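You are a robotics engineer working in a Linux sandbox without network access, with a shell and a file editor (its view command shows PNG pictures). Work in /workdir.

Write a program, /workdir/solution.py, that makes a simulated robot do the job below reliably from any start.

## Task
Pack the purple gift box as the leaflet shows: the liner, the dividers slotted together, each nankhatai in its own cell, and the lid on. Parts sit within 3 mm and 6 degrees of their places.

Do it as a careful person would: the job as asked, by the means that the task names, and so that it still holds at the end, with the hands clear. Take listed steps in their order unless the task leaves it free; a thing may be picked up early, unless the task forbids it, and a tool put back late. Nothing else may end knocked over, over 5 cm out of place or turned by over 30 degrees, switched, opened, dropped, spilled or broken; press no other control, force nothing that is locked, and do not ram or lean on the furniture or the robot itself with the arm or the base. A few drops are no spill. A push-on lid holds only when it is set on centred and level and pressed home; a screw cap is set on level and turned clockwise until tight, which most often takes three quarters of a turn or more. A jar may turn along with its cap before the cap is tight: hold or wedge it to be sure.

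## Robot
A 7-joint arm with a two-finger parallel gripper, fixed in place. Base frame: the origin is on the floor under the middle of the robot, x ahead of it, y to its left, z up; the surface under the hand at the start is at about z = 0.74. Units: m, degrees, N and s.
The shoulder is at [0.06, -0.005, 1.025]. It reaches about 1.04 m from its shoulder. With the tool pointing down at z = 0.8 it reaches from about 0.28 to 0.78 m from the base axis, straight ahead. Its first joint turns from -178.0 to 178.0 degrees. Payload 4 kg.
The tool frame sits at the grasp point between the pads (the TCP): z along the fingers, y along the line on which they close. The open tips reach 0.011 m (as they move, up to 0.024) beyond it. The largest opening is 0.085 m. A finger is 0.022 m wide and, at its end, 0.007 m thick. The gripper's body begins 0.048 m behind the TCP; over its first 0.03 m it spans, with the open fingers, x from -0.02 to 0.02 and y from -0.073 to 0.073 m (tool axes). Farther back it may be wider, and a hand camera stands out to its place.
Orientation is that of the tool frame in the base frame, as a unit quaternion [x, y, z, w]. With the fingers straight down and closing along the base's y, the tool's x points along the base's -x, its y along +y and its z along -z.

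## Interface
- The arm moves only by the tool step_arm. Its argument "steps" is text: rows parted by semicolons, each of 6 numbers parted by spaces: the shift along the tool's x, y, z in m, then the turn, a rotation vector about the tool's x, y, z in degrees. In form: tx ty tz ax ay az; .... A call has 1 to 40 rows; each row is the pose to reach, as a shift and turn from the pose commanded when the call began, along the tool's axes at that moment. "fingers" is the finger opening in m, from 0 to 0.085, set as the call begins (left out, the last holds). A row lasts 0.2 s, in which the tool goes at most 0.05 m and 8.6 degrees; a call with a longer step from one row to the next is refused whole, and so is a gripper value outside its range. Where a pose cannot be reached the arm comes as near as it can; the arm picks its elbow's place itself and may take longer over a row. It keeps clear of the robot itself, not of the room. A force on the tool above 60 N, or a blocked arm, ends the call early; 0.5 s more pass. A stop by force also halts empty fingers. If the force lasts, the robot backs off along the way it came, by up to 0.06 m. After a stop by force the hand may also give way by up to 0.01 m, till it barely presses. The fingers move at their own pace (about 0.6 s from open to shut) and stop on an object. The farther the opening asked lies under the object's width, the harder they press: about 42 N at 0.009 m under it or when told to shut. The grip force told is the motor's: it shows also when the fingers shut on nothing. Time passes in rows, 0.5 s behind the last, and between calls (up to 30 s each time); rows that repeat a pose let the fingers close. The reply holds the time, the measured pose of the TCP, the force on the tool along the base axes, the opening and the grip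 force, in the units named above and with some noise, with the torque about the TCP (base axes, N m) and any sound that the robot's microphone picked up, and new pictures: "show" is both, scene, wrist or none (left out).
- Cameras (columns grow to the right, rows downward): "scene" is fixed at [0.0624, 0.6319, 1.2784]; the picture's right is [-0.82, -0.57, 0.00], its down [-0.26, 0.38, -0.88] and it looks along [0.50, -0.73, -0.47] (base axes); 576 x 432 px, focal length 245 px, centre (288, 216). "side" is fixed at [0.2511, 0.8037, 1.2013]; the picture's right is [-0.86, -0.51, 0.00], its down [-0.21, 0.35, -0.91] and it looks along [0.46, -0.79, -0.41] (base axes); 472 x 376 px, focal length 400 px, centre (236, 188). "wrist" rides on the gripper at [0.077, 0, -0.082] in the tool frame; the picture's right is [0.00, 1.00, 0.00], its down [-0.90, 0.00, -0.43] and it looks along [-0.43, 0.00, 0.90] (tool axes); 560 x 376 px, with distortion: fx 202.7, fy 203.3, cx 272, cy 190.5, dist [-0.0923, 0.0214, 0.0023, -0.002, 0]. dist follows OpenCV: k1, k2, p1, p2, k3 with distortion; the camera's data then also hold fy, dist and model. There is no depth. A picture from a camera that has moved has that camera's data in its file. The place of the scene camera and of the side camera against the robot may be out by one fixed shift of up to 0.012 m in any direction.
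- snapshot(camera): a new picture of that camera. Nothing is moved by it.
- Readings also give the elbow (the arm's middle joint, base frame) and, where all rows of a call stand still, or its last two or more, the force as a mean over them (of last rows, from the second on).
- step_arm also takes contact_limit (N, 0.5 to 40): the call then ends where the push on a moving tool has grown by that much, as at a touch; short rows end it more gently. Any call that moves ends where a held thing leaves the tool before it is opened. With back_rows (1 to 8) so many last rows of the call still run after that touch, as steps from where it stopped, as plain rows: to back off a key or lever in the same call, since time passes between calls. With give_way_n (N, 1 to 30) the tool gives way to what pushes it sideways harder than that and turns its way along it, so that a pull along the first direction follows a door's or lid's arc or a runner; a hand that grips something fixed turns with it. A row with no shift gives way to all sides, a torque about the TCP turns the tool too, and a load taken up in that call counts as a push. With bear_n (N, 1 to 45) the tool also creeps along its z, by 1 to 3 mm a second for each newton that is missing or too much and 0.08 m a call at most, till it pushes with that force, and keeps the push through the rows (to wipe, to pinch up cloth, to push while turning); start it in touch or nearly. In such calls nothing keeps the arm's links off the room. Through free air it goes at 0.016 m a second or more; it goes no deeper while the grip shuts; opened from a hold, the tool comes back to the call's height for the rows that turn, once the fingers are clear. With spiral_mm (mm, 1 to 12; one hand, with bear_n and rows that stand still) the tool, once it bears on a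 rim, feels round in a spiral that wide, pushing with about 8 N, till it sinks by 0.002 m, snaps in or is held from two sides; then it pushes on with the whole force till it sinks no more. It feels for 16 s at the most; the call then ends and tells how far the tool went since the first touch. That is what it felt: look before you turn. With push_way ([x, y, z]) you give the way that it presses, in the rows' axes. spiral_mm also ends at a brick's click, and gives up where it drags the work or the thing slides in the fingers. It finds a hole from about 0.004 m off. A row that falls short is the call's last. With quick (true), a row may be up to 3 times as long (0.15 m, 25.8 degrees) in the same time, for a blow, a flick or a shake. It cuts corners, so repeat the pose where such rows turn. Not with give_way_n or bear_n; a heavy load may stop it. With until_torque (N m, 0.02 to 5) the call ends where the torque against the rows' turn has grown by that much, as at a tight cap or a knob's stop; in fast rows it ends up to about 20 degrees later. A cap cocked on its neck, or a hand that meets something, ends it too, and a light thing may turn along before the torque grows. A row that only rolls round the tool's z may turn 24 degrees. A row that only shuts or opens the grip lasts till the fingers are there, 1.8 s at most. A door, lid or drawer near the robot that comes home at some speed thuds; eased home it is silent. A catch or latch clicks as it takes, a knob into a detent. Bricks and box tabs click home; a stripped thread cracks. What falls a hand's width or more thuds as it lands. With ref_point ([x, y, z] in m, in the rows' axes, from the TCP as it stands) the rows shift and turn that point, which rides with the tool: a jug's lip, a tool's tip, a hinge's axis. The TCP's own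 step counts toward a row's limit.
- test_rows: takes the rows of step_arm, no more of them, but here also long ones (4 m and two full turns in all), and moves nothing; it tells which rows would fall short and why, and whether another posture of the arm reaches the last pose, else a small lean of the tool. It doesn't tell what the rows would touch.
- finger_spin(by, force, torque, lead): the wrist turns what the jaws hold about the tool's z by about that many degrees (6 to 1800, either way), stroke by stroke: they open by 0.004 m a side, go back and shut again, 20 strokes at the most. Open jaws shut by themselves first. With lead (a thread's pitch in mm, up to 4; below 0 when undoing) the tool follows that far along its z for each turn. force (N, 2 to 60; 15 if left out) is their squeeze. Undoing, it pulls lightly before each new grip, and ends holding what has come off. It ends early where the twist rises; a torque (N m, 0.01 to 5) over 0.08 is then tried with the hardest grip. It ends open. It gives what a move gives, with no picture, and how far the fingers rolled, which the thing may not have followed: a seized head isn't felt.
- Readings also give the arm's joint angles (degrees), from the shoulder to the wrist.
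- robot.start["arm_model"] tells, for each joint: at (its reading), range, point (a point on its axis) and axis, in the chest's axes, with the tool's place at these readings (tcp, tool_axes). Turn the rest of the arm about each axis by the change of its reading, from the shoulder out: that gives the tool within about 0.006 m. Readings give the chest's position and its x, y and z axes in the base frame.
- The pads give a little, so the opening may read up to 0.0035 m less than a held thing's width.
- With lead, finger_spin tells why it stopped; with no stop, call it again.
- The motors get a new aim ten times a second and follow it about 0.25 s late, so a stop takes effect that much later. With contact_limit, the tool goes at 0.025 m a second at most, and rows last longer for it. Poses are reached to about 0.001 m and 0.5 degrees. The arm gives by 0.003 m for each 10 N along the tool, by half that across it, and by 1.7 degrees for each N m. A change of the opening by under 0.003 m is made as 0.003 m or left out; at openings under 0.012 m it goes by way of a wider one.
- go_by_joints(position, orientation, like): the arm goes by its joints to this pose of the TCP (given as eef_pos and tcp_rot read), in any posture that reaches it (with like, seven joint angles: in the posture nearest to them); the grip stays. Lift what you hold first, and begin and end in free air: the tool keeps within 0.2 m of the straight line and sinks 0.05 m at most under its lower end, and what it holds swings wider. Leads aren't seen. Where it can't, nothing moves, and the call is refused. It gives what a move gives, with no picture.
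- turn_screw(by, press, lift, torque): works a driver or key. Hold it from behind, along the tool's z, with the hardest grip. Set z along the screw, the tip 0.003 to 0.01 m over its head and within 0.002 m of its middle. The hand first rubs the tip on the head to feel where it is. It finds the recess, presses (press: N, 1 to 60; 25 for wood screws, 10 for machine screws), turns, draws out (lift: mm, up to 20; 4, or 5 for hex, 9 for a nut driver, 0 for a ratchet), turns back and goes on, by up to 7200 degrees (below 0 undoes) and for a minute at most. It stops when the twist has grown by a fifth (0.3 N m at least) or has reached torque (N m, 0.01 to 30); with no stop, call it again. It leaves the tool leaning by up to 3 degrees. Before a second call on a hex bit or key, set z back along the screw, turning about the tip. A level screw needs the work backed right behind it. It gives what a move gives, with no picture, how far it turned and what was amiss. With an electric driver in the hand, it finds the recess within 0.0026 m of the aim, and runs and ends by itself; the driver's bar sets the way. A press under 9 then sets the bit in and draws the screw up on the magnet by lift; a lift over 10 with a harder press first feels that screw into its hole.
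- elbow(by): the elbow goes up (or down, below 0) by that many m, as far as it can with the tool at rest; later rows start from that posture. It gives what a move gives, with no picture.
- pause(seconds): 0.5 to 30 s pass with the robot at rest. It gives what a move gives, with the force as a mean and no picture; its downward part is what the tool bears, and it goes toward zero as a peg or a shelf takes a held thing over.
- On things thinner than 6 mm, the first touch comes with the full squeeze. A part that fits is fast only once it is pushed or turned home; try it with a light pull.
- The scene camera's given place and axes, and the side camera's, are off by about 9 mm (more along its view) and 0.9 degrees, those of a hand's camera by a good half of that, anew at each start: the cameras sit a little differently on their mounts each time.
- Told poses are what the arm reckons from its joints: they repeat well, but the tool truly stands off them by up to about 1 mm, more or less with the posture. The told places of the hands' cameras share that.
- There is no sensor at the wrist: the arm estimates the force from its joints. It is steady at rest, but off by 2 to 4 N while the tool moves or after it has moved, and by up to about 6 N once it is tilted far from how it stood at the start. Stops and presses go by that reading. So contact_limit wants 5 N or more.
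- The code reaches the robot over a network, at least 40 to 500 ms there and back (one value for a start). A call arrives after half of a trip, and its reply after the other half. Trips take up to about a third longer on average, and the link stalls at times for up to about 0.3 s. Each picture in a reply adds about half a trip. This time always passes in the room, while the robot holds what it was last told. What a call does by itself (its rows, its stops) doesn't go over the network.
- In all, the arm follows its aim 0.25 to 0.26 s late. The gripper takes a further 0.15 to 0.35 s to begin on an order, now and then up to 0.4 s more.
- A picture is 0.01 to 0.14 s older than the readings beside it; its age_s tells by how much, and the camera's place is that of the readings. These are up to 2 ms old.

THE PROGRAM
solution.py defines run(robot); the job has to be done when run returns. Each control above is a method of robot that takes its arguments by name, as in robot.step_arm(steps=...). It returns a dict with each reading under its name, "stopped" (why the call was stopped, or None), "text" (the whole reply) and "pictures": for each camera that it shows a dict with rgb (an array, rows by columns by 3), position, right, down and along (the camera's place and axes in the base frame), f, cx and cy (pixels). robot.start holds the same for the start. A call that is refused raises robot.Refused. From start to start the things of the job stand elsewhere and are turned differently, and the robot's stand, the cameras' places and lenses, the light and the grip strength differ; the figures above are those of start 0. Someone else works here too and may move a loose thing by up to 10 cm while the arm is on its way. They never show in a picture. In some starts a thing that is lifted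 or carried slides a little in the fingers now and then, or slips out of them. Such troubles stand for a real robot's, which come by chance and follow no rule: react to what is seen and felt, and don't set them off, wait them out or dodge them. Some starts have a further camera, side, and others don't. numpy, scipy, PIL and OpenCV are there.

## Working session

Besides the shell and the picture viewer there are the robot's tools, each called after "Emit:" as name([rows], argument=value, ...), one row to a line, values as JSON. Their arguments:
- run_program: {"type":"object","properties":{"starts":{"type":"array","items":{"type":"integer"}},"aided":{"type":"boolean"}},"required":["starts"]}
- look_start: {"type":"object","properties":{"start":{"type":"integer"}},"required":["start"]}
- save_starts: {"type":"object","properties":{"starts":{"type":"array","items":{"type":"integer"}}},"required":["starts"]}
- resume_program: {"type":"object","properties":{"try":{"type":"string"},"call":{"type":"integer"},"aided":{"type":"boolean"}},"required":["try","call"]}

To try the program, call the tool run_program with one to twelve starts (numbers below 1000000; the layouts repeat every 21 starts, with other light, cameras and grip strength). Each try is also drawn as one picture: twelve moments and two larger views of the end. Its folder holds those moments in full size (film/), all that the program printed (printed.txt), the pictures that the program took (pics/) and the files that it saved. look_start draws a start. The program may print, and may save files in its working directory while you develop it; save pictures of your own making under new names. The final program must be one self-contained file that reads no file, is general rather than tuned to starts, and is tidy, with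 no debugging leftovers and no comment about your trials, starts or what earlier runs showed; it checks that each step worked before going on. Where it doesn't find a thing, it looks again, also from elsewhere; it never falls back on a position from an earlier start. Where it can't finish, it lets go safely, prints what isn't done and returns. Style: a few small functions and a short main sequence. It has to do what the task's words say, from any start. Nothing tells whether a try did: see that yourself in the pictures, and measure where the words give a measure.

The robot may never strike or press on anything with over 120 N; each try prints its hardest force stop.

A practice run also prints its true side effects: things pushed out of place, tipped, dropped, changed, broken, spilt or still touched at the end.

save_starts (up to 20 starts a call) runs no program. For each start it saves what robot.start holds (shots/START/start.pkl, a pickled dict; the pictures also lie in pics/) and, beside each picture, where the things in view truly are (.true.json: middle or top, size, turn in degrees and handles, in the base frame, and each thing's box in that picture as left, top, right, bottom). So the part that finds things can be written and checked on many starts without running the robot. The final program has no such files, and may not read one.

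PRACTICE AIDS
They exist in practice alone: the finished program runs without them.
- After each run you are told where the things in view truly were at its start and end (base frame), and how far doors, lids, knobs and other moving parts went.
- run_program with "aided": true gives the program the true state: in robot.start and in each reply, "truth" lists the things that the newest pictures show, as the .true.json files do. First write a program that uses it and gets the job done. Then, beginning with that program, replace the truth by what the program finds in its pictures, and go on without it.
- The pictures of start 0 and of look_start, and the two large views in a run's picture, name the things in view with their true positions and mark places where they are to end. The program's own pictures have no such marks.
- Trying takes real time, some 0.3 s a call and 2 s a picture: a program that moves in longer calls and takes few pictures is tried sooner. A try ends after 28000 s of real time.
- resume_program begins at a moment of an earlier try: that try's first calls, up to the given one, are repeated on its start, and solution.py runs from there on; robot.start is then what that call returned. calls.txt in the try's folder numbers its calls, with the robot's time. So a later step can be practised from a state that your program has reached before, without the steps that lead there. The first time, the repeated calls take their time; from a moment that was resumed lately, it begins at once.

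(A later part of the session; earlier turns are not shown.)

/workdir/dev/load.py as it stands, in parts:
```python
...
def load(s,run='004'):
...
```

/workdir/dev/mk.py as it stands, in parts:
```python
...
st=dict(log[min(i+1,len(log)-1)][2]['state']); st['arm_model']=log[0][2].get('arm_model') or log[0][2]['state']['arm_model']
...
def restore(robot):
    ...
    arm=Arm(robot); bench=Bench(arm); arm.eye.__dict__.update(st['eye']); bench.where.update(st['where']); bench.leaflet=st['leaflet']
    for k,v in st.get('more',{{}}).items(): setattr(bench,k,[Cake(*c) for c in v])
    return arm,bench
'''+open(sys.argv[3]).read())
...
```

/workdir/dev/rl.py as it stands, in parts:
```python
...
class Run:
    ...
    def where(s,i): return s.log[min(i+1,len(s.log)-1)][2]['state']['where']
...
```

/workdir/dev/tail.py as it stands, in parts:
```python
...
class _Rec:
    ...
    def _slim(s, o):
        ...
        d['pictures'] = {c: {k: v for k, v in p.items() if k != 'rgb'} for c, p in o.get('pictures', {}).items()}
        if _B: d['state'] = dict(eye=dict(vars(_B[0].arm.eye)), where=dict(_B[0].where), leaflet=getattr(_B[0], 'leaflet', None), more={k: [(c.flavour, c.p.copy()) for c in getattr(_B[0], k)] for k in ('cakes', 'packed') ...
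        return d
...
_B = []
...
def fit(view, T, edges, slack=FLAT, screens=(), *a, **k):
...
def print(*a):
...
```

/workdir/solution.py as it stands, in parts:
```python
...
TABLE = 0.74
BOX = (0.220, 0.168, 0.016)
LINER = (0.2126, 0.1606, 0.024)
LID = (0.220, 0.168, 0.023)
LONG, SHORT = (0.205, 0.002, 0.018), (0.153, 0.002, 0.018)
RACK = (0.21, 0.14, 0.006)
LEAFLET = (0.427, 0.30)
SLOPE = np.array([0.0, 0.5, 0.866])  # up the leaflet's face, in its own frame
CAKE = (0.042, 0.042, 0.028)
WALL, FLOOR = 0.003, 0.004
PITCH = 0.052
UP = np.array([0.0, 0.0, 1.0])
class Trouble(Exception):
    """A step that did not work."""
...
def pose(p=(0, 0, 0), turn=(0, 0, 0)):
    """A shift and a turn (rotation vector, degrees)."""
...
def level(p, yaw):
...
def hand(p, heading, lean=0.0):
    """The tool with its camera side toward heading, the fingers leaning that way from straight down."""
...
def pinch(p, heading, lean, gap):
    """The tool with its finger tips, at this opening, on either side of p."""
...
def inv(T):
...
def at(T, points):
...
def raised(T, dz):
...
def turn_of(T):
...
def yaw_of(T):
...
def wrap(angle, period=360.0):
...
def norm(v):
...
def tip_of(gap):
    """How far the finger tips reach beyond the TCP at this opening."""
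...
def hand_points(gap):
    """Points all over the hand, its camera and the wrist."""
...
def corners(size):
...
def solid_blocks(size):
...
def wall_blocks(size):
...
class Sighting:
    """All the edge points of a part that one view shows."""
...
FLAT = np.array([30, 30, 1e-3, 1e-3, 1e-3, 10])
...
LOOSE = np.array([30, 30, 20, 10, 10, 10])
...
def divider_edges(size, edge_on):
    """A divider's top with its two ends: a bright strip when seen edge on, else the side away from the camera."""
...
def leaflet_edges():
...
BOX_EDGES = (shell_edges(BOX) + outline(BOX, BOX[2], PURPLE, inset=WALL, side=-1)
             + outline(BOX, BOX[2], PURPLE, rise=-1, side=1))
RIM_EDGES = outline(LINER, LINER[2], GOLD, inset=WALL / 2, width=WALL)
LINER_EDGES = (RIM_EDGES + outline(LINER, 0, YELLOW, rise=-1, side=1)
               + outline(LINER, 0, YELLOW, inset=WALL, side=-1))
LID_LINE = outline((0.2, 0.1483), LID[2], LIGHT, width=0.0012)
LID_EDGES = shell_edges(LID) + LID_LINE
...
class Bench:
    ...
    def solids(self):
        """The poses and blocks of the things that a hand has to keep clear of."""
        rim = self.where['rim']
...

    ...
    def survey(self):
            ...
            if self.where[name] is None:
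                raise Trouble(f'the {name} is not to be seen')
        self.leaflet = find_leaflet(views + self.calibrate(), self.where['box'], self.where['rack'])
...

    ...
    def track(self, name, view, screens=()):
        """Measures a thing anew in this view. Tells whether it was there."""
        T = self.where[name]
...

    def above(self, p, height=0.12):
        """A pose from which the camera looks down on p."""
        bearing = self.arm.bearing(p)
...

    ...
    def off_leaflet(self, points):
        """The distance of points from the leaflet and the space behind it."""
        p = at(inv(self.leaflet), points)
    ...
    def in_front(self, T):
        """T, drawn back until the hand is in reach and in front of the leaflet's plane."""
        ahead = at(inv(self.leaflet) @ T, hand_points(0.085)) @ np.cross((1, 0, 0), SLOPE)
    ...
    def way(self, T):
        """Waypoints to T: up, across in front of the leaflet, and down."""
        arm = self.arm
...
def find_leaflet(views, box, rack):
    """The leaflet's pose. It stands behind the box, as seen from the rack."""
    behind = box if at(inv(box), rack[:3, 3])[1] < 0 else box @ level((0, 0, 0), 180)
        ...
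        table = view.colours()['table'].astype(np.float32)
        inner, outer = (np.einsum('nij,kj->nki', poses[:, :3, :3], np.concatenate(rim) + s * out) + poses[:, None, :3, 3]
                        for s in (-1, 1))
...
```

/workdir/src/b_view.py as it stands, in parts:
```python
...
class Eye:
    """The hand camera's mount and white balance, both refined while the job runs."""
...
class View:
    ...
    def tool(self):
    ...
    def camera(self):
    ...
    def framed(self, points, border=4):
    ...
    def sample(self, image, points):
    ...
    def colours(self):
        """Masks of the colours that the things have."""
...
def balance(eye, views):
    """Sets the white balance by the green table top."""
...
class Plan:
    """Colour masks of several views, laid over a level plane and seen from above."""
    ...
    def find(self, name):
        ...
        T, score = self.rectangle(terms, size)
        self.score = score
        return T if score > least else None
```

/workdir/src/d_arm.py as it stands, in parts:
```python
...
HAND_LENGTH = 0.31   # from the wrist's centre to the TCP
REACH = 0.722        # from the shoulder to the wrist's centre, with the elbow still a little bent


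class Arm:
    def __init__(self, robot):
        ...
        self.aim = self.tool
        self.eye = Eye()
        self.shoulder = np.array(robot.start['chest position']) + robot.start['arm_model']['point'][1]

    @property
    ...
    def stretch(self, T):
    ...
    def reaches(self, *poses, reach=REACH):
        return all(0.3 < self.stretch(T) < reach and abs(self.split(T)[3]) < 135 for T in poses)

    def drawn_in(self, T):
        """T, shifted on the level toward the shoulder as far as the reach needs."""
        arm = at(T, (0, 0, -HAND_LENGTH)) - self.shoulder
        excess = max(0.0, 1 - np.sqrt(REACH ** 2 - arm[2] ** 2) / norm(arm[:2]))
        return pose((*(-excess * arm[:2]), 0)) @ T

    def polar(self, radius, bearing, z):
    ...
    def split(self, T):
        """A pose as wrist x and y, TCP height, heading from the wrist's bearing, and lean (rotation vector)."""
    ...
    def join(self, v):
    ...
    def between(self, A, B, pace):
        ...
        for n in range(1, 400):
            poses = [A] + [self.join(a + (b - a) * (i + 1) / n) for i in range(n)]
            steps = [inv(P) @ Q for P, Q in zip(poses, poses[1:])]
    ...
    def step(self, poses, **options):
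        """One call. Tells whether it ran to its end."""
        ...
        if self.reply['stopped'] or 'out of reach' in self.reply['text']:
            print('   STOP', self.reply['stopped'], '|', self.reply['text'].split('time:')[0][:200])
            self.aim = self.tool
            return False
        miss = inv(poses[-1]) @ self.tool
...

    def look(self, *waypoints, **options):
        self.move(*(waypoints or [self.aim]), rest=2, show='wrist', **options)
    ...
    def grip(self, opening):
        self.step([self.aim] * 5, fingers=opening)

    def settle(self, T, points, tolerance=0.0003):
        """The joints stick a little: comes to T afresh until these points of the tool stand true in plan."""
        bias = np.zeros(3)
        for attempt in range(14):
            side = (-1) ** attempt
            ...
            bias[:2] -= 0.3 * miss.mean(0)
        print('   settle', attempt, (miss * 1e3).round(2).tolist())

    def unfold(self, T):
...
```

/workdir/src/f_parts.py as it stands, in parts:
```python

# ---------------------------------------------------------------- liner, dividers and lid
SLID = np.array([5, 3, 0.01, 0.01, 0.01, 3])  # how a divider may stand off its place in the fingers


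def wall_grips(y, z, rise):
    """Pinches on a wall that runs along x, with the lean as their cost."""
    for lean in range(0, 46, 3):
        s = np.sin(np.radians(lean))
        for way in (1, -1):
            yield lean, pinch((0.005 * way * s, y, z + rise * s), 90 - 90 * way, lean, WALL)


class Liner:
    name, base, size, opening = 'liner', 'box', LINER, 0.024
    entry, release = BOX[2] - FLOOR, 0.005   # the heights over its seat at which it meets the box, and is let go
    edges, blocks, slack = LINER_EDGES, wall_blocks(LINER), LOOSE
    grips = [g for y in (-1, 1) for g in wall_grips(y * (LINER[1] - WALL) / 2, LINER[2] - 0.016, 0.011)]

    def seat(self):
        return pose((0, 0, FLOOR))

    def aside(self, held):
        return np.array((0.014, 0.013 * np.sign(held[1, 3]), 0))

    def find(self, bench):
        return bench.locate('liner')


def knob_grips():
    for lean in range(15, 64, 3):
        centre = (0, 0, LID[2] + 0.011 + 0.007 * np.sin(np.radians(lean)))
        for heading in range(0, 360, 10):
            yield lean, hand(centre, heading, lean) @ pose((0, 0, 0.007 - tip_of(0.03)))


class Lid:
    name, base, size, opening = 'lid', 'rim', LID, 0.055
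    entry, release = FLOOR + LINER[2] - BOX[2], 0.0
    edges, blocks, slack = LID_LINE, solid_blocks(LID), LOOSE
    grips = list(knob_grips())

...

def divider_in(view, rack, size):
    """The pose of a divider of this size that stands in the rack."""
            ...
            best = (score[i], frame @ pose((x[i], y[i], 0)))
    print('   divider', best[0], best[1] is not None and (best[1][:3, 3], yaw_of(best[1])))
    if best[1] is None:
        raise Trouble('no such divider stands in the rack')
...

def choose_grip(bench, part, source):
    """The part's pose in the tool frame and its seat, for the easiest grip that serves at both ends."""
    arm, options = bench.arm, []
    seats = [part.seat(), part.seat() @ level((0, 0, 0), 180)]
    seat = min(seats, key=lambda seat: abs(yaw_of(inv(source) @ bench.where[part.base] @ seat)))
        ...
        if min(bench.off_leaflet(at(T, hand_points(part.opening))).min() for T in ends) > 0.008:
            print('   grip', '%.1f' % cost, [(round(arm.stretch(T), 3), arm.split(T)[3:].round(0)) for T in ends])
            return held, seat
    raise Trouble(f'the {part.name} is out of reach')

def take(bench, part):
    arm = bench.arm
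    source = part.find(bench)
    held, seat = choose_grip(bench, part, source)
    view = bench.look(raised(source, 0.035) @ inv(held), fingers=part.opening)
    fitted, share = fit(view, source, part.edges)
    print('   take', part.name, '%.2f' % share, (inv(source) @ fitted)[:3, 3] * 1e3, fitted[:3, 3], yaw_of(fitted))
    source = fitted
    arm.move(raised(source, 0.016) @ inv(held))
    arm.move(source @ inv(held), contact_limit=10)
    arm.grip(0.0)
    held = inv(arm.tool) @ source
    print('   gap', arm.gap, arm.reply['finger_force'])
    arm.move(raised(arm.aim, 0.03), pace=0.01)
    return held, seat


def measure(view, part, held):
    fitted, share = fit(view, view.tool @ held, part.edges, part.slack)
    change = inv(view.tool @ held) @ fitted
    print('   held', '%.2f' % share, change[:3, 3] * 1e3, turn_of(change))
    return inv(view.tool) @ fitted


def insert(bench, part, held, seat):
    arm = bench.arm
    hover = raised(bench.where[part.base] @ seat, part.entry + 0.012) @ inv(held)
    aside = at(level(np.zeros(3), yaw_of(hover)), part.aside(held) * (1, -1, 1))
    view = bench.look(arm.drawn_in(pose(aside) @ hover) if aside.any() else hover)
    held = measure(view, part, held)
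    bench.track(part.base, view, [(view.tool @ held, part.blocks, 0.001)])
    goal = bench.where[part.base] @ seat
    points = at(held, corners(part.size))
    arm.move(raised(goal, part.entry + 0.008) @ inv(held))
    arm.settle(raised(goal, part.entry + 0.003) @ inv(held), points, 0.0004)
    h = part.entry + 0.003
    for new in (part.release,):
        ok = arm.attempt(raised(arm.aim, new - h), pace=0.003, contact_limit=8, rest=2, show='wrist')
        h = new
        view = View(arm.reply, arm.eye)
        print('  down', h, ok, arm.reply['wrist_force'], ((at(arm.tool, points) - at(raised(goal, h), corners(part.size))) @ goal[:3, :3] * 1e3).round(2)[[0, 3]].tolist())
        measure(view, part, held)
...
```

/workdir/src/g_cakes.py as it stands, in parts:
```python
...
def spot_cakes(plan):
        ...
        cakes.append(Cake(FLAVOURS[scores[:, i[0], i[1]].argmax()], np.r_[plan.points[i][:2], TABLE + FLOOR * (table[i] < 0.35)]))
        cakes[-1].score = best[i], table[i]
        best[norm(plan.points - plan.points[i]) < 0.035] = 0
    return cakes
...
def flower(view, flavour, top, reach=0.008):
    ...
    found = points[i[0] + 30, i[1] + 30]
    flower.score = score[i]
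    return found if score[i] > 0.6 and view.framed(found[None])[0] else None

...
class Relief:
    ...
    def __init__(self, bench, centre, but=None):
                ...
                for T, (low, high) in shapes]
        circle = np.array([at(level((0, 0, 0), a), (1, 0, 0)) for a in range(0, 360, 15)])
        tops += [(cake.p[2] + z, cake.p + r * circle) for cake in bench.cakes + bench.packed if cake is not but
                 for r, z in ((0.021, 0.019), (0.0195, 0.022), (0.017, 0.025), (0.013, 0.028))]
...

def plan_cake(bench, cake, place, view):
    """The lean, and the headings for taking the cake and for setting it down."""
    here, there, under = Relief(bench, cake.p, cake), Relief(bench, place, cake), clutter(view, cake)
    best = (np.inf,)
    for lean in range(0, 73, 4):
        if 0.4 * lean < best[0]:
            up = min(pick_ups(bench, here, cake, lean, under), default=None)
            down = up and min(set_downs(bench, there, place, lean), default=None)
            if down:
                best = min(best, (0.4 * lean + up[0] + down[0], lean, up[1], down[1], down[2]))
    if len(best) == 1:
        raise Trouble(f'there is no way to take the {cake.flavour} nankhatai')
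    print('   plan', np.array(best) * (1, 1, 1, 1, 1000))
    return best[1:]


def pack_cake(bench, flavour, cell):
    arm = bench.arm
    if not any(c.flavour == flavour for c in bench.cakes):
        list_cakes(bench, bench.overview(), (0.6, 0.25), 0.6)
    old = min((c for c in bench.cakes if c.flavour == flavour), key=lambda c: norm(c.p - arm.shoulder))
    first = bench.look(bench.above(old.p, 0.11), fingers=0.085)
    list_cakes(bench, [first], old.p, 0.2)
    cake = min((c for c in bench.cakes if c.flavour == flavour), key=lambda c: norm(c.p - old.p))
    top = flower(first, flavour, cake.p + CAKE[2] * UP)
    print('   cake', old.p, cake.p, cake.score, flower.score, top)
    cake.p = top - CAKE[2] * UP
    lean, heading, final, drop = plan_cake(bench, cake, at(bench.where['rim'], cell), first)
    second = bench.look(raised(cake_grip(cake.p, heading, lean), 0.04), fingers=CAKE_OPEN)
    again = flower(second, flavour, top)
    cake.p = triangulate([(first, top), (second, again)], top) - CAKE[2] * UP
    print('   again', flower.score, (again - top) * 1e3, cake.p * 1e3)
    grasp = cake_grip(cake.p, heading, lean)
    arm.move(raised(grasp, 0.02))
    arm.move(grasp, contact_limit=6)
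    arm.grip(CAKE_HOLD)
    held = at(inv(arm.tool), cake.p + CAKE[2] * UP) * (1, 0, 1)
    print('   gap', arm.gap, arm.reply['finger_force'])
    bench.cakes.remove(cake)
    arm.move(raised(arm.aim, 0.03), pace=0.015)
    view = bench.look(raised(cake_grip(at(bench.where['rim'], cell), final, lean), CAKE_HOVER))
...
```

```bash
cd /workdir && cp -r src /tmp/src_v1 && python3 - <<'EOF'
import re
def sub(f, a, b, n=1):
    s=open(f).read(); assert s.count(a)>=1,(f,a); open(f,'w').write(s.replace(a,b) if n==0 else s.replace(a,b,n))
f='src/d_arm.py'
sub(f,'''REACH = 0.722        # from the shoulder to the wrist's centre, with the elbow still a little bent
''','''REACH = 0.722        # from the shoulder to the wrist's centre, with the elbow still a little bent
FOLDED = 0.3         # the same, with the elbow bent nearly to its end
''')
sub(f,'''        self.eye = Eye()
''','''        self.eye = Eye()
        self.load = np.zeros((0, 3))  # the corners of what the hand holds, in the tool frame
''')
sub(f,'''0.3 < self.stretch(T)''','''FOLDED < self.stretch(T)''')
sub(f,'''    def drawn_in(self, T):
        """T, shifted on the level toward the shoulder as far as the reach needs."""
        arm = at(T, (0, 0, -HAND_LENGTH)) - self.shoulder
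        excess = max(0.0, 1 - np.sqrt(REACH ** 2 - arm[2] ** 2) / norm(arm[:2]))
        return pose((*(-excess * arm[:2]), 0)) @ T
''','''    def in_reach(self, T, reach=REACH):
        """T, shifted on the level to or from the shoulder as far as the arm needs."""
        arm = at(T, (0, 0, -HAND_LENGTH)) - self.shoulder
        span = np.sqrt(np.maximum(np.square([FOLDED, reach]) - arm[2] ** 2, 0))
        return pose((*(arm[:2] * (np.clip(norm(arm[:2]), *span) / norm(arm[:2]) - 1)), 0)) @ T
''')
sub(f,'''poses = [A] + [self.join(a + (b - a) * (i + 1) / n) for i in range(n)]''',
      '''poses = [A] + [self.in_reach(self.join(a + (b - a) * i / n), np.inf) for i in range(1, n)] + [B]''')
sub(f,'''            print('   STOP', self.reply['stopped'], '|', self.reply['text'].split('time:')[0][:200])
            self.aim = self.tool
''','''            print('   STOP', self.reply['stopped'], '|', self.reply['text'].split('time:')[0][:200], self.reply['wrist_force'], (self.tool[:3, 3] - poses[-1][:3, 3]) * 1e3)  #D
            self.aim = self.tool
            if 'left the tool' in str(self.reply['stopped']):
                self.load = self.load[:0]
                raise Trouble('it slipped out of the fingers')
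''')
sub(f,'''    def look(self,''','''    def lower(self, T, limit, **options):
        """Comes down to T by feel. Tells whether it got there; one stop may be the force reading's noise."""
        return any(self.attempt(T, contact_limit=limit, **options) or norm(self.tool[:3, 3] - T[:3, 3]) < 0.0012
                   for _ in range(2))

    def rise(self, height, **options):
        self.move(self.in_reach(raised(self.aim, height), REACH + 0.01), **options)

    def look(self,''')
sub(f,'''        self.step([self.aim] * 5, fingers=opening)
''','''        self.step([self.aim] * 5, fingers=opening)

    def release(self, opening):
        self.load = self.load[:0]
        self.grip(opening)
''')
sub(f,'''.round(2).tolist())
''','''.round(2).tolist())  #D
''')
sub('src/b_view.py','''        self.score = score
''','''        print('   find', name, '%.2f' % score)  #D
''')
EOF
cat > src/e_bench.py <<'EOF'


# ---------------------------------------------------------------- the bench: where things are, and ways between them
CLEAR = TABLE + 0.075   # the hand and its load travel above this height
EDGES = dict(box=BOX_EDGES, liner=LINER_EDGES, lid=LID_EDGES, rim=RIM_EDGES)
OVERVIEWS = ((0.43, 32, (60, 20, -20)), (0.36, 14, (-45, 0, 45, 90)), (0.56, 34, (55, 25, -5, -35)))


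class Bench:
    def __init__(self, arm):
        self.arm, self.where = arm, {}
        self.cakes, self.packed = [], []
        self.refuge = None  # the tool pose at which the thing in the hand was taken

    def solids(self):
        """The poses and blocks of the things that a hand has to keep clear of."""
        rim = self.where['rim']
        grid = [(rim @ level((0, y * PITCH, 0), 0), solid_blocks(LONG)) for y in (-0.5, 0.5)]
        grid += [(rim @ level((x * PITCH, 0, 0), 90), solid_blocks(SHORT)) for x in (-1, 0, 1)]
        return grid + [(rim, wall_blocks(LINER)), (raised(rim, -FLOOR), wall_blocks(BOX)),
                       (self.where['rack'], solid_blocks((*RACK[:2], 0.016))), (self.where['lid'], solid_blocks(LID))]

    def overviews(self):
        """Pictures of the whole table; each time it is asked, with more of them from elsewhere."""
        arm, views = self.arm, []
        for radius, lean, bearings in OVERVIEWS:
            if arm.aim[2, 3] < 0.95:
                arm.rise(0.95 - arm.aim[2, 3], fingers=0.085)
            views = views + [arm.look(hand(arm.polar(radius, b, 1.1), b, lean), fingers=0.085) for b in bearings]
            yield views

    def survey(self):
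        """Finds the things, and the mount and white balance of the camera."""
        arm = self.arm
        arm.unfold(hand(arm.polar(0.43, 60, 1.1), 60, 32))
        for views in self.overviews():
            balance(arm.eye, views)
            plan = Plan(views, (0.6, 0.1), 0.72, TABLE + 0.012, 0.004)
            self.where = {name: plan.find(name) for name in ('box', 'liner', 'lid', 'rack')}
            if all(T is not None for T in self.where.values()) and (close := self.calibrate()):
                self.leaflet = find_leaflet(views + close, self.where['box'], self.where['rack'])
                self.where['lid'][2, 3] = self.where['box'][2, 3]
                self.where['rim'] = raised(self.where['box'], FLOOR)
                self.clearing = self.where['liner'][:3, 3]
                return list_cakes(self, views, (0.6, 0.25), 0.6)
        raise Trouble('the parts are not all to be seen')

    def calibrate(self):
        """Looks at the box from all round. Gives the pictures if they agree with each other."""
        arm, box = self.arm, self.where['box']
        bearing = arm.bearing(box[:3, 3])
        spot = level(arm.polar(min(norm(box[:2, 3] - arm.shoulder[:2]), 0.72), bearing, 0), bearing)
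        views = [arm.look(hand(at(spot, p), bearing + heading, lean)) for p, heading, lean in (
            ((-0.08, 0, 0.89), -100, 0), ((-0.04, -0.04, 0.88), -50, 25), ((-0.01, 0, 0.86), 0, 30),
            ((-0.07, 0, 0.89), 0, 0), ((-0.04, 0.04, 0.88), 50, 25), ((-0.08, 0, 0.89), 100, 0))]
        poses, share = calibrate(arm.eye, views, [(self.where[name], EDGES[name]) for name in ('box', 'liner')])
        self.where['box'], self.where['liner'] = poses
        print('cal', share, (inv(arm.eye.told) @ arm.eye.mount)[:3, 3] * 1e3, poses[0][:3, 3], yaw_of(poses[0]))  #D
        return views if share > 0.5 else None

    def track(self, name, view, screens=()):
        """Measures a thing anew in this view. Tells whether it was there."""
        T = self.where[name]
        for fresh in (False, True):
            if fresh:
                found = Plan([view], T[:3, 3], 0.26, T[2, 3] + 0.015, 0.004).find(name.replace('rim', 'liner'))
                if found is None:
                    return False
                T = level((*found[:2, 3], T[2, 3]), yaw_of(T) + wrap(yaw_of(found) - yaw_of(T), 180))
            fitted, share = fit(view, T, EDGES[name], FLAT, screens, (12, 7, 4, 2, 1.5) if fresh else (7, 4, 2, 1.5))
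            print('   track', name, '%.2f' % share, (fitted[:3, 3] - self.where[name][:3, 3]) * 1e3, '%.2f' % wrap(yaw_of(fitted) - yaw_of(self.where[name])))  #D
            if share > 0.55:
                self.where[name] = fitted
                return True
        return False

    def above(self, p, height=0.12):
        """A pose from which the camera looks down on p."""
        bearing = self.arm.bearing(p)
        lean = np.interp(norm(p[:2] - self.arm.shoulder[:2]), (0.25, 0.5, 0.75, 0.98), (-10, 20, 20, 50))
        return self.in_front(hand(at(level((*p[:2], TABLE), bearing), (-0.05, 0, height)), bearing, lean))

    def locate(self, name):
        """Goes to look at a thing, and from higher up if it has been moved. Gives the view that shows it."""
        for height in (0.13, 0.26, 0.13):
            before = self.where[name][:3, 3]
            view = self.look(self.above(before, height), fingers=0.085)
            if self.track(name, view) and height < 0.2 and norm(self.where[name][:3, 3] - before) < 0.04:
                return view
        raise Trouble(f'the {name} is not to be seen')

    def off_leaflet(self, points):
        """The distance of points from the leaflet and the space behind it."""
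        p = at(inv(self.leaflet), points)
        return np.maximum(abs(p[..., 0]) - LEAFLET[0] / 2, p @ np.cross((1, 0, 0), SLOPE))

    def bulk(self, T):
        """Points of the hand and its load with the tool at T."""
        return at(T, np.r_[hand_points(0.085), self.arm.load])

    def in_front(self, T):
        """T, drawn back until the hand is in reach and in front of the leaflet's plane."""
        ahead = at(inv(self.leaflet), self.bulk(T)) @ np.cross((1, 0, 0), SLOPE)
        return self.arm.in_reach(pose(self.leaflet[:3, 1] * min(0.0, ahead.min() - 0.015) / SLOPE[2]) @ T)

    def way(self, T):
        """Waypoints to T: up, across in front of the leaflet, and down."""
        arm = self.arm
        if norm((inv(arm.aim) @ T)[:3, 3]) < 0.035 and norm(turn_of(inv(arm.aim) @ T)) < 8:
            return [T]
        start, end = (raised(P, max(0.0, CLEAR - self.bulk(P)[:, 2].min())) for P in (arm.aim, T))
        points = [arm.in_reach(start), self.in_front(start), self.in_front(end), arm.in_reach(end)]
        return [P for P, Q in zip(points, [arm.aim] + points) if not np.allclose(P, Q) and not np.allclose(P, T)] + [T]

    def go(self, T, **options):
        self.arm.move(*self.way(T), **options)

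    def look(self, T, **options):
        return self.arm.look(*self.way(T), **options)

    def bare_spot(self, radius):
        """The middle of a bare patch of the table, near where the liner lay."""
        view = self.look(self.above(self.clearing, 0.26), fingers=0.085)
        plan = Plan([view], self.clearing, 0.25, TABLE, 0.004)
        bare = cv2.filter2D(plan.masks['table'], -1, ring(plan.step, 0, radius), borderType=cv2.BORDER_CONSTANT)
        cost = 5 * (1 - bare) + norm(plan.points - self.clearing) + norm(plan.points - self.arm.shoulder) / 2
        return plan.points[np.unravel_index(cost.argmin(), cost.shape)]

    def let_go(self):
        """Puts back what the hand still holds, opens it and rises."""
        arm = self.arm
        if len(arm.load):
            self.go(raised(self.refuge, 0.03))
            arm.settle(raised(self.refuge, 0.014), arm.load, 0.0005)
            arm.lower(self.refuge, 8, pace=0.005)
        arm.release(min(arm.gap + 0.012, 0.085))
        arm.rise(max(0.0, CLEAR - self.bulk(arm.aim)[:, 2].min()), pace=0.02)


def find_leaflet(views, box, rack):
    """The leaflet's pose. It stands behind the box, as seen from the rack."""
    behind = box if at(inv(box), rack[:3, 3])[1] < 0 else box @ level((0, 0, 0), 180)
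    along, up = np.linspace(-1, 1, 15) * LEAFLET[0] / 2, np.linspace(0.01, 0.08, 6)
    rim = [np.outer(along, (1, 0, 0))] + [x * np.array((1, 0, 0)) + np.outer(up, SLOPE) for x in along[[0, -1]]]
    out = np.repeat([-SLOPE, (-1, 0, 0), (1, 0, 0)], [len(r) for r in rim], 0) * 0.008
    poses = np.array([behind @ level((x, y, 0), yaw) for x in np.arange(-0.16, 0.16, 0.008)
                      for y in np.arange(0.08, 0.28, 0.008) for yaw in range(-24, 25, 3)])
    score = 0
    for view in views:
        table = view.colours()['table'].astype(np.float32)
        inner, outer = (np.einsum('nij,kj->nki', poses[:, :3, :3], np.concatenate(rim) + s * out) + poses[:, None, :3, 3]
                        for s in (-1, 1))
        score = score + np.sum((view.sample(table, outer) - view.sample(table, inner)) * view.framed(outer), 1)
    T = poses[score.argmax()]
    view = max(views, key=lambda v: Sighting(v, T, leaflet_edges(), 1).expected)
    T, share = fit(view, T, leaflet_edges())
    print('leaflet', share, T[:3, 3], yaw_of(T), score.max())  #D
    return T
EOF
python3 - <<'EOF'
s=open('/workdir/src/f_parts.py').read()
din=s[s.index('def divider_in'):s.index('def choose_grip')].replace("yaw_of(best[1])))\n","yaw_of(best[1])))  #D\n")
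cg=s[s.index('def choose_grip'):s.index('def take')].replace("for T in ends])\n            return","for T in ends])  #D\n            return")
new='''

# ---------------------------------------------------------------- liner, dividers and lid
SLID = np.array([5, 3, 0.01, 0.01, 0.01, 3])  # how a divider may stand off its place in the fingers


def wall_grips(y, z, rise, least=0):
    """Pinches on a wall that runs along x, each with its lean."""
    for lean in range(least, 46, 3):
        s = np.sin(np.radians(lean))
        for way in (1, -1):
            yield lean, pinch((0.005 * way * s, y, z + rise * s), 90 - 90 * way, lean, WALL)


def knob_grips():
    for lean in range(15, 64, 3):
        centre = (0, 0, LID[2] + 0.011 + 0.007 * np.sin(np.radians(lean)))
        for heading in range(0, 360, 10):
            yield lean, hand(centre, heading, lean) @ pose((0, 0, 0.007 - tip_of(0.03)))


def lies_true(view, T, edges):
    """Whether a part shows at T, level and at its height."""
    fitted, share = fit(view, T, edges, LOOSE)
    print('   true?', '%.2f' % share, (inv(T) @ fitted)[:3, 3] * 1e3, turn_of(inv(T) @ fitted))  #D
    return share > 0.5 and norm((inv(T) @ fitted)[:3, 3]) < 0.002 and norm(turn_of(inv(T) @ fitted)) < 1.2


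class Part:
    """A thing that is pinched, carried over its seat and lowered into it.
    Over the seat, it meets the box at the height `entry` and is let go at `release`."""

    def do(self, bench):
        insert(bench, self, *take(bench, self))

    def find(self, bench):
        bench.locate(self.name)
        return bench.where[self.name]

    def aside(self, held):
        """Where to hold it so that the camera sees the box: ahead of the seat, and to the left."""
        return np.zeros(3)


class Liner(Part):
    name, base, size, thickness, opening = 'liner', 'box', LINER, WALL, 0.024
    entry, release, seat = BOX[2] - FLOOR, 0.005, pose((0, 0, FLOOR))
    edges, blocks, slack = LINER_EDGES, wall_blocks(LINER), LOOSE
    grips = [g for y in (-1, 1) for g in wall_grips(y * (LINER[1] - WALL) / 2, LINER[2] - 0.016, 0.011)]

    def aside(self, held):
        return np.array((0.014, -0.013 * np.sign(held[1, 3]), 0))

    def done(self, bench):
        bench.where['rim'] = bench.where['box'] @ self.seat
        view = bench.look(bench.above(bench.where['rim'][:3, 3]), fingers=0.085)
        return bench.track('rim', view) and lies_true(view, bench.where['rim'], RIM_EDGES)


class Lid(Part):
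    name, base, size, thickness, opening = 'lid', 'rim', LID, 0.032, 0.055
    entry, release, seat = FLOOR + LINER[2] - BOX[2], -0.002, pose((0, 0, BOX[2] - FLOOR))
    edges, blocks, slack = LID_LINE, solid_blocks(LID), LOOSE
    grips = list(knob_grips())

    def aside(self, held):
        return np.array((-0.055, 0.04, 0))

    def done(self, bench):
        view = bench.look(bench.above(bench.where['rim'][:3, 3], 0.15), fingers=0.085)
        return lies_true(view, bench.where['rim'] @ self.seat, LID_LINE)


class Divider(Part):
    base, thickness, opening, entry, release, slack = 'rim', LONG[1], 0.016, LINER[2], 0.0005, SLID

    def __init__(self, size, place):
        self.name, self.size = 'long divider' if size == LONG else 'short divider', size
        self.seat = level((0, place, 0), 0) if size == LONG else level((place, 0, 0), 90)
        self.edges, self.blocks = divider_edges(size, True), solid_blocks(size)
        self.grips = list(wall_grips(0, size[2] - 0.013, 0.009, 9))

    def find(self, bench):
        rack = bench.where['rack']
        view = bench.look(bench.above(rack[:3, 3]), fingers=0.085)
        rack = Plan([view], rack[:3, 3], 0.26, TABLE + 0.006, 0.004).find('rack')
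        if rack is None:
            raise Trouble('the rack is not to be seen')
        rack[2, 3] = bench.where['box'][2, 3]
        bench.where['rack'] = rack
        return divider_in(view, rack, self.size)

    def done(self, bench):
        view = bench.locate('rim')
        T = bench.where['rim'] @ self.seat
        fitted, share = fit(view, T, divider_edges(self.size, abs(at(inv(T), view.camera[:3, 3])[1]) < 0.01))
        print('   placed', '%.2f' % share, (inv(T) @ fitted)[:2, 3] * 1e3, '%.2f' % yaw_of(inv(T) @ fitted), at(inv(T), view.camera[:3, 3]) * 1e3)  #D
        return share > 0.5 and norm((inv(T) @ fitted)[:2, 3]) < 0.0025 and abs(yaw_of(inv(T) @ fitted)) < 1.5


'''+din+cg.replace("[part.seat(), part.seat() @ level((0, 0, 0), 180)]","[part.seat, part.seat @ level((0, 0, 0), 180)]")+'''def take(bench, part):
    """Picks a part up. Gives its pose in the tool frame, and its seat."""
    arm = bench.arm
    guess = part.find(bench)
    held, seat = choose_grip(bench, part, guess)
    view = bench.look(raised(guess, 0.035) @ inv(held), fingers=part.opening)
    source, share = fit(view, guess, part.edges)
    print('   take', part.name, '%.2f' % share, (inv(guess) @ source)[:3, 3] * 1e3, source[:3, 3], yaw_of(source))  #D
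    if share < 0.5:
        raise Trouble('it is no longer where it was')
    arm.move(raised(source, 0.016) @ inv(held))
    if not arm.lower(source @ inv(held), 8):
        raise Trouble('the fingers met something')
    arm.grip(0.0)
    print('   gap', arm.gap, arm.reply['finger_force'])  #D
    if not 0.5 * part.thickness < arm.gap < part.thickness + 0.003:
        raise Trouble('the fingers missed it')
    held = inv(arm.tool) @ source
    arm.load, bench.refuge = at(held, corners(part.size)), arm.aim
    arm.rise(0.03, pace=0.01)
    return held, seat


def measure(view, part, held):
    """A part's pose in the tool frame, as this view shows it."""
    fitted, share = fit(view, view.tool @ held, part.edges, part.slack)
    print('   held', '%.2f' % share, (inv(view.tool @ held) @ fitted)[:3, 3] * 1e3, turn_of(inv(view.tool @ held) @ fitted))  #D
    if share < 0.4:
        raise Trouble('it does not sit in the fingers as it should')
    return inv(view.tool) @ fitted


def insert(bench, part, held, seat):
    """Brings the part in the hand over its seat, lowers it and lets it go."""
    arm = bench.arm
    for _ in range(5):
        expected = bench.where[part.base] @ seat
        hover = raised(expected, part.entry + 0.012) @ inv(held)
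        aside = at(level(np.zeros(3), yaw_of(pose(turn=(180, 0, 0)) @ hover) * -1), part.aside(held))
        view = bench.look(arm.in_reach(pose(aside) @ hover, REACH + 0.01))
        held = measure(view, part, held)
        arm.load = at(held, corners(part.size))
        if not bench.track(part.base, view, [(view.tool @ held, part.blocks, 0.001)]):
            raise Trouble('the box is not to be seen')
        goal = bench.where[part.base] @ seat
        if norm(goal[:3, 3] - expected[:3, 3]) > 0.01:
            continue
        arm.move(raised(goal, part.entry + 0.008) @ inv(held))
        arm.settle(raised(goal, part.entry + 0.003) @ inv(held), arm.load, 0.0004)
        before, held = held, measure(arm.look(), part, held)
        if norm(at(held, corners(part.size)) - at(before, corners(part.size))).max() > 0.002:
            continue
        down = raised(arm.aim, part.release - part.entry - 0.003)
        ok = arm.lower(down, 8, pace=0.003, rest=2)
        print('  down', ok, arm.reply['wrist_force'], ((at(arm.tool, arm.load) - at(goal, corners(part.size))) @ goal[:3, :3] * 1e3).round(2)[[0, 3]].tolist())  #D
        if arm.tool[2, 3] < down[2, 3] + 0.002 - min(part.release, 0):
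            arm.release(part.thickness + 0.012)
            return arm.rise(0.03, pace=0.015)
        arm.rise(part.entry, pace=0.01)
    raise Trouble('it does not go in')
'''
new=new.replace("yaw_of(pose(turn=(180, 0, 0)) @ hover) * -1","yaw_of(hover)").replace("        ok = arm.lower(down","        arm.lower(down").replace("print('  down', ok, ","print('  down', ")
open('/workdir/src/f_parts.py','w').write(new)

s=open('/workdir/src/g_cakes.py').read()
s=s.replace("        cakes[-1].score = best[i], table[i]\n","        cakes[-1].score = best[i], table[i]  #D\n").replace("    flower.score = score[i]\n","    flower.score = score[i]  #D\n")
head=s[:s.index('def plan_cake')]
new='''def plan_cake(bench, cake, place, view):
    """The lean, the headings for taking the cake and for setting it down, and the drop; None if there is no way."""
    here, there, under = Relief(bench, cake.p, cake), Relief(bench, place, cake), clutter(view, cake)
    best = (np.inf,)
    for lean in range(0, 73, 4):
        if 0.4 * lean < best[0]:
            up = min(pick_ups(bench, here, cake, lean, under), default=None)
            down = up and min(set_downs(bench, there, place, lean), default=None)
            if down:
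                best = min(best, (0.4 * lean + up[0] + down[0], lean, up[1], down[1], down[2]))
    print('   plan', np.array(best))  #D
    return best[1:] or None


def inspect_cake(bench, flavour, p):
    """Looks at the cake of this flavour that stands nearest to p. Gives it with the view."""
    for _ in range(3):
        view = bench.look(bench.above(p, 0.11), fingers=0.085)
        list_cakes(bench, [view], p, 0.2)
        cake = min((c for c in bench.cakes if c.flavour == flavour), key=lambda c: norm(c.p - p), default=None)
        if cake is None:
            break
        top = flower(view, flavour, cake.p + CAKE[2] * UP)
        print('   cake', p, cake.p, getattr(cake, 'score', 0), flower.score, top)  #D
        if top is not None and norm(cake.p - p) < 0.05:
            cake.p = top - CAKE[2] * UP
            return cake, view
        p = cake.p
    raise Trouble('it is no longer where it was')


def take_cake(bench, cake, first, heading, lean):
    """Picks a cake up. Gives where its top is in the tool frame."""
    arm, top = bench.arm, cake.p + CAKE[2] * UP
    second = bench.look(raised(cake_grip(cake.p, heading, lean), 0.04), fingers=CAKE_OPEN)
    again = flower(second, cake.flavour, top)
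    print('   again', flower.score, again is not None and (again - top) * 1e3)  #D
    if again is None:
        raise Trouble('it is no longer where it was')
    top = triangulate([(first, top), (second, again)], top) if norm(again - top) < 0.003 else again
    grasp = cake_grip(top - CAKE[2] * UP, heading, lean)
    arm.move(raised(grasp, 0.02))
    if not arm.lower(grasp, 6):
        raise Trouble('the fingers met something')
    arm.grip(CAKE_HOLD)
    print('   gap', arm.gap, arm.reply['finger_force'], top * 1e3)  #D
    held = at(inv(arm.tool), top) * (1, 0, 1)
    arm.load, bench.refuge = at(inv(arm.tool), top + corners(CAKE) - CAKE[2] * UP), arm.aim
    bench.cakes.remove(cake)
    arm.rise(0.03, pace=0.015)
    return held


def set_cake(bench, place, held, heading, lean, drop):
    """Lets the cake in the hand go over a place."""
    arm = bench.arm
    T = cake_grip(place, heading, lean)
    T[:2, 3] += (place - at(T, held))[:2]
    arm.move(raised(T, drop + 0.016))
    arm.settle(raised(T, drop + 0.012), held[None], 0.0006)
    down = raised(arm.aim, -0.012)
    arm.lower(down, 6)
    print('   set', (at(arm.tool, held) - place) * 1e3, drop * 1e3)  #D
    if arm.tool[2, 3] > down[2, 3] + 0.003:
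        raise Trouble('it met something on the way down')
    arm.release(CAKE_LOOSE)
    arm.rise(0.03, pace=0.02)


def make_room(bench, cake):
    """Moves the loose cake nearest to this one out of the way."""
    other = min((c for c in bench.cakes if c is not cake), key=lambda c: norm(c.p - cake.p), default=None)
    if other is None or norm(other.p - cake.p) > 0.2:
        raise Trouble('the hand cannot get at it')
    place = bench.bare_spot(0.06)
    other, view = inspect_cake(bench, other.flavour, other.p)
    if not (plan := plan_cake(bench, other, place, view)):
        raise Trouble('the hand cannot get at it')
    lean, heading, final, drop = plan
    held = take_cake(bench, other, view, heading, lean)
    bench.go(raised(cake_grip(place, final, lean), CAKE_HOVER))
    set_cake(bench, place, held, final, lean, drop)
    bench.cakes.append(Cake(other.flavour, place))


class Filling:
    """A cell and the flavour that belongs in it."""

    def __init__(self, flavour, row, column):
        self.name = f'{flavour} nankhatai in row {row + 1}, column {column + 1}'
        self.flavour, self.cell = flavour, np.array(((column - 1.5) * PITCH, (1 - row) * PITCH, 0))

    def place(self, bench):
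        return at(bench.where['rim'], self.cell)

    def choose(self, bench):
        """The nearest loose cake of the flavour."""
        overviews = bench.overviews()
        while not (cakes := [c for c in bench.cakes if c.flavour == self.flavour]):
            if not (views := next(overviews, None)):
                raise Trouble('there is none to be seen')
            list_cakes(bench, views, (0.6, 0.15), 0.7)
        return inspect_cake(bench, self.flavour, min((c.p for c in cakes), key=lambda p: norm(p - bench.arm.shoulder)))

    def do(self, bench):
        cake, view = self.choose(bench)
        while not (plan := plan_cake(bench, cake, self.place(bench), view)):
            make_room(bench, cake)
            cake, view = inspect_cake(bench, cake.flavour, cake.p)
        lean, heading, final, drop = plan
        held = take_cake(bench, cake, view, heading, lean)
        expected = self.place(bench)
        view = bench.look(raised(cake_grip(expected, final, lean), CAKE_HOVER))
        seen = flower(view, self.flavour, at(view.tool, held))
        print('   in hand', flower.score, seen is not None and (at(inv(view.tool), seen) - held) * 1e3, bench.arm.gap, bench.arm.reply['finger_force'])  #D
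        if seen is None:
            raise Trouble('it does not sit in the fingers as it should')
        screen = (level(seen - CAKE[2] * UP, 0), solid_blocks(CAKE), 0.002)
        if not bench.track('rim', view, [screen]) or norm(self.place(bench) - expected) > 0.01:
            raise Trouble('the box has been moved')
        set_cake(bench, self.place(bench), held, final, lean, drop)

    def done(self, bench):
        view = bench.locate('rim')
        top = flower(view, self.flavour, self.place(bench) + CAKE[2] * UP)
        print('   landed', flower.score, top is not None and (at(inv(bench.where['rim']), top) - self.cell) * 1e3)  #D
        if top is not None:
            bench.packed.append(self)
        return top is not None


LEAFLET_PATTERN = ('pcrp', 'rccr', 'prcp')  # the rows of cells from far to near, each from left to right
'''
head=head.replace("for cake in bench.cakes + bench.packed if cake is not but","for cake in cakes if cake is not but").replace("        circle = np.array(","        cakes = bench.cakes + [Cake(f.flavour, f.place(bench)) for f in bench.packed]\n        circle = np.array(")
open('/workdir/src/g_cakes.py','w').write(head+new)
EOF
cat > src/h_main.py <<'EOF'


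# ---------------------------------------------------------------- the job
TRIES = 5


def leaflet_steps():
    dividers = [Divider(LONG, y * PITCH) for y in (-0.5, 0.5)] + [Divider(SHORT, x * PITCH) for x in (0, -1, 1)]
    fillings = [Filling(flavour, row, column) for flavour in FLAVOURS for row, letters in enumerate(LEAFLET_PATTERN)
                for column, letter in enumerate(letters) if letter == flavour[0]]
    return [Liner(), *dividers, *fillings, Lid()]


def persist(bench, step):
    """Does a step, and does it again until it is seen to be done."""
    print('==', step.name)  #D
    for _ in range(TRIES):
        try:
            step.do(bench)
        except Trouble as trouble:
            print(f'TROUBLE {step.name}: {trouble}')
            bench.arm.look()  #D
            bench.let_go()
        if step.done(bench):
            return
        print('NOT DONE')  #D
    raise Trouble(f'the {step.name} did not work')


def run(robot):
    bench, steps = Bench(Arm(robot)), leaflet_steps()
    try:
        bench.survey()
        while steps:
            persist(bench, steps[0])
            steps.pop(0)
    except (Trouble, robot.Refused) as trouble:
        print(f'Stopped, as {trouble}. Not done:', '; '.join(step.name for step in steps))
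    bench.let_go()
    print('END')  #D
EOF
python3 - <<'EOF'
s=open('/workdir/dev/tail.py').read()
s=s.replace("more={k: [(c.flavour, c.p.copy()) for c in getattr(_B[0], k)] for k in ('cakes', 'packed')})","cakes=[(c.flavour, c.p.copy()) for c in _B[0].cakes], packed=[f.name for f in _B[0].packed], clearing=getattr(_B[0], 'clearing', None), load=_B[0].arm.load, refuge=_B[0].refuge)")
open('/workdir/dev/tail.py','w').write(s)
s=open('/workdir/dev/mk.py').read()
s=s.replace("    for k,v in st.get('more',{{}}).items(): setattr(bench,k,[Cake(*c) for c in v])\n","    bench.cakes=[Cake(*c) for c in st['cakes']]; bench.packed=[f for f in leaflet_steps() if f.name in st['packed']]; bench.clearing=st['clearing']; arm.load=st['load']; bench.refuge=st['refuge']\n")
open('/workdir/dev/mk.py','w').write(s)
EOF
dev/build.sh && wc -l solution.py && python3 -m pyflakes solution.py 2>&1 | head
```

```text
1327 solution.py
python3.13: No module named pyflakes
```

Emit:
run_program(starts=[63,77], aided=true)

```text
start 63: the program ran to its end; ended at 495 s after 236 calls; force stops 0; side effects: none; picture: runs/019_start63/film.png
truly, at the start (base frame, m): gift box middle [0.728, -0.001, 0.748], turned -85.0 degrees; gold liner middle [0.55, -0.29, 0.752], turned -87.0 degrees; long divider middle [0.608, -0.007, 0.755], turned -90.0 degrees; long divider middle [0.582, -0.007, 0.755], turned -90.0 degrees; short divider middle [0.556, -0.007, 0.755], turned -90.0 degrees; short divider middle [0.53, -0.006, 0.755], turned -90.0 degrees; short divider middle [0.504, -0.006, 0.755], turned -90.0 degrees; pistachio nankhatai middle [0.98, 0.367, 0.754], turned 56.0 degrees; pistachio nankhatai middle [0.677, 0.327, 0.758], turned 120.0 degrees; pistachio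 nankhatai middle [0.761, 0.335, 0.758], turned -176.0 degrees; pistachio nankhatai middle [0.639, 0.432, 0.754], turned -171.0 degrees; rose nankhatai middle [0.584, 0.26, 0.758], turned -90.0 degrees; rose nankhatai middle [0.652, 0.26, 0.758], turned -90.0 degrees; rose nankhatai middle [0.728, 0.173, 0.758], turned -35.0 degrees; rose nankhatai middle [0.889, 0.313, 0.754], turned -59.0 degrees; cocoa nankhatai middle [0.58, 0.334, 0.758], turned 20.0 degrees
truly, at the end (base frame, m): gift box middle [0.728, -0.001, 0.748], turned -85.0 degrees; gold liner middle [0.728, -0.001, 0.756], turned -86.0 degrees; long divider middle [0.702, -0.003, 0.753], turned -86.0 degrees; long divider middle [0.754, 0.001, 0.753], turned 94.0 degrees; short divider middle [0.732, -0.053, 0.753], turned 5.0 degrees; short divider middle [0.724, 0.052, 0.753], turned -175.0 degrees; short divider middle [0.728, -0.001, 0.753], turned -176.0 degrees; pistachio nankhatai middle [0.979, 0.367, 0.754], turned 56.0 degrees; pistachio nankhatai middle [0.682, -0.083, 0.758], turned 82.0 degrees; pistachio nankhatai middle [0.785, -0.075, 0.758], turned 117.0 degrees; pistachio nankhatai middle [0.67, 0.073, 0.758], turned 154.0 degrees; rose nankhatai middle [0.584, 0.26, 0.758], turned -90.0 degrees; rose nankhatai middle [0.652, 0.26, 0.758], turned -90.0 degrees; rose nankhatai middle [0.728, 0.173, 0.758], turned -35.0 degrees; rose nankhatai middle [0.548, -0.288, 0.754], turned -99.0 degrees; cocoa nankhatai middle [0.58, 0.334, 0.758], turned 20.0 degrees

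start 77: the program ran to its end; ended at 524 s after 286 calls; force stops 0; side effects: none; picture: runs/019_start77/film.png
truly, at the start (base frame, m): gift box middle [0.767, -0.005, 0.748], turned -47.0 degrees; gold liner middle [0.854, -0.344, 0.752], turned -47.0 degrees; long divider middle [0.694, -0.12, 0.755], turned -46.0 degrees; long divider middle [0.675, -0.139, 0.755], turned -46.0 degrees; short divider middle [0.656, -0.157, 0.755], turned -46.0 degrees; short divider middle [0.638, -0.175, 0.755], turned -46.0 degrees; short divider middle [0.619, -0.193, 0.755], turned -46.0 degrees; pistachio nankhatai middle [0.396, 0.231, 0.754], turned 119.0 degrees; pistachio nankhatai middle [0.489, -0.057, 0.754], turned 75.0 degrees; pistachio nankhatai middle [0.398, 0.025, 0.754], turned -158.0 degrees; pistachio nankhatai middle [0.537, 0.252, 0.758], turned -31.0 degrees; rose nankhatai middle [0.426, 0.122, 0.758], turned 75.0 degrees; rose nankhatai middle [0.525, 0.115, 0.758], turned -45.0 degrees; rose nankhatai middle [0.352, 0.167, 0.754], turned -74.0 degrees; rose nankhatai middle [0.621, 0.211, 0.758], turned -45.0 degrees; cocoa nankhatai middle [0.549, 0.03, 0.758], turned -122.0 degrees
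truly, at the end (base frame, m): gift box middle [0.767, -0.005, 0.748], turned -47.0 degrees; gold liner middle [0.767, -0.005, 0.756], turned -47.0 degrees; long divider middle [0.747, -0.022, 0.753], turned -47.0 degrees; long divider middle [0.786, 0.013, 0.753], turned -47.0 degrees; short divider middle [0.767, -0.005, 0.753], turned 43.0 degrees; short divider middle [0.731, 0.033, 0.753], turned 43.0 degrees; short divider middle [0.801, -0.042, 0.753], turned 42.0 degrees; pistachio nankhatai middle [0.674, 0.017, 0.758], turned 79.0 degrees; pistachio nankhatai middle [0.857, -0.027, 0.758], turned 77.0 degrees; pistachio nankhatai middle [0.781, -0.098, 0.758], turned -169.0 degrees; pistachio nankhatai middle [0.752, 0.087, 0.758], turned -44.0 degrees; rose nankhatai middle [0.819, -0.063, 0.758], turned 54.0 degrees; rose nankhatai middle [0.714, 0.052, 0.758], turned -105.0 degrees; rose nankhatai middle [0.711, -0.021, 0.758], turned -59.0 degrees; rose nankhatai middle [0.824, 0.011, 0.758], turned -53.0 degrees; cocoa nankhatai middle [0.784, -0.024, 0.758], turned -127.0 degrees
```

```bash
cd /workdir && cat > dev/an.py <<'EOF'
import sys,glob,re
for d in sorted(glob.glob(f'/workdir/runs/{sys.argv[1]}*')):
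    print('#####',d[14:]); cur=''
    for l in open(d+'/notes.txt'):
        l=l.rstrip(); nums=[float(x) for x in re.findall(r'-?\d+\.\d*(?:e-?\d+)?',l)]; show=False
        if '==' in l: cur=l; continue
        if any(k in l for k in('STOP','TROUBLE','CRASH','False','None','NOT DONE','Stopped','inf','NOTE')): show=True
        elif ' held ' in l: show=nums[0]<0.6 or max(map(abs,nums[1:]))>1.3
        elif ' true? ' in l: show=nums[0]<0.7 or max(map(abs,nums[1:]))>1.0
        elif ' track ' in l: show=nums[0]<0.62 or max(map(abs,nums[1:]))>(7 if 'lid' in l else 2.0)
        elif ' take ' in l: show=nums[0]<0.7 or max(map(abs,nums[1:4]))>3.5
        elif 'in hand' in l: show=max(map(abs,nums[1:4]))>1.5 or nums[0]<0.68
        elif 'landed' in l: show=max(map(abs,nums[1:3]))>1.6 or nums[0]<0.68
        elif ' cake [' in l: show=((nums[0]-nums[3])**2+(nums[1]-nums[4])**2)**.5>0.012
        elif 'placed ' in l: show=nums[0]<0.7 or max(map(abs,nums[1:4]))>1.5
        if show:
            if cur: print(cur); cur=''
            print(re.sub(r' +',' ',re.sub(r'; the commanded pose[^|]*\|','',l))[:190])
EOF
python3 dev/an.py 019
```

```text
##### 019_start63
[143] == pistachio nankhatai in row 3, column 4
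[144] plan [inf]
[164] track rim 0.00 [0. 0. 0.] 0.00
[164] TROUBLE pistachio nankhatai in row 3, column 4: the box has been moved
[172] landed 0.29893693 False
[172] NOT DONE
[183] track rim 0.00 [0. 0. 0.] 0.00
[183] TROUBLE pistachio nankhatai in row 3, column 4: the box has been moved
[192] landed 0.24454302 False
[192] NOT DONE
[203] track rim 0.00 [0. 0. 0.] 0.00
[203] TROUBLE pistachio nankhatai in row 3, column 4: the box has been moved
[210] landed 0.3043054 False
[210] NOT DONE
[221] track rim 0.00 [0. 0. 0.] 0.00
[221] TROUBLE pistachio nankhatai in row 3, column 4: the box has been moved
[229] landed 0.30347362 False
[229] NOT DONE
[230] TROUBLE pistachio nankhatai in row 3, column 4: it is no longer where it was
[234] landed 0.3221688 False
[234] NOT DONE
[234] Stopped, as the pistachio nankhatai in row 3, column 4 did not work. Not done: pistachio nankhatai in row 3, column 4; rose nankhatai in row 1, column 3; rose nankhatai in row 2, colum
##### 019_start77
[68] == short divider
[74] STOP stopped in row 4: the held thing left the tool [-1.0, 1.8, -1.4] [ 0.385 0.508 -0.559]
[74] TROUBLE short divider: it slipped out of the fingers
[78] placed 0.13 [-1.413 2.44 ] -0.35 [ 5.54 -52.336 220.977]
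[78] NOT DONE
[265] == lid
[266] track lid 0.52 [-3.438 -2.781 0. ] 0.01
[266] track lid 1.00 [-19.057 12.836 0. ] 0.00
[272] held 1.00 [-0.727 0.919 -1.626] [ 0.519 -0.387 -3.977]
```

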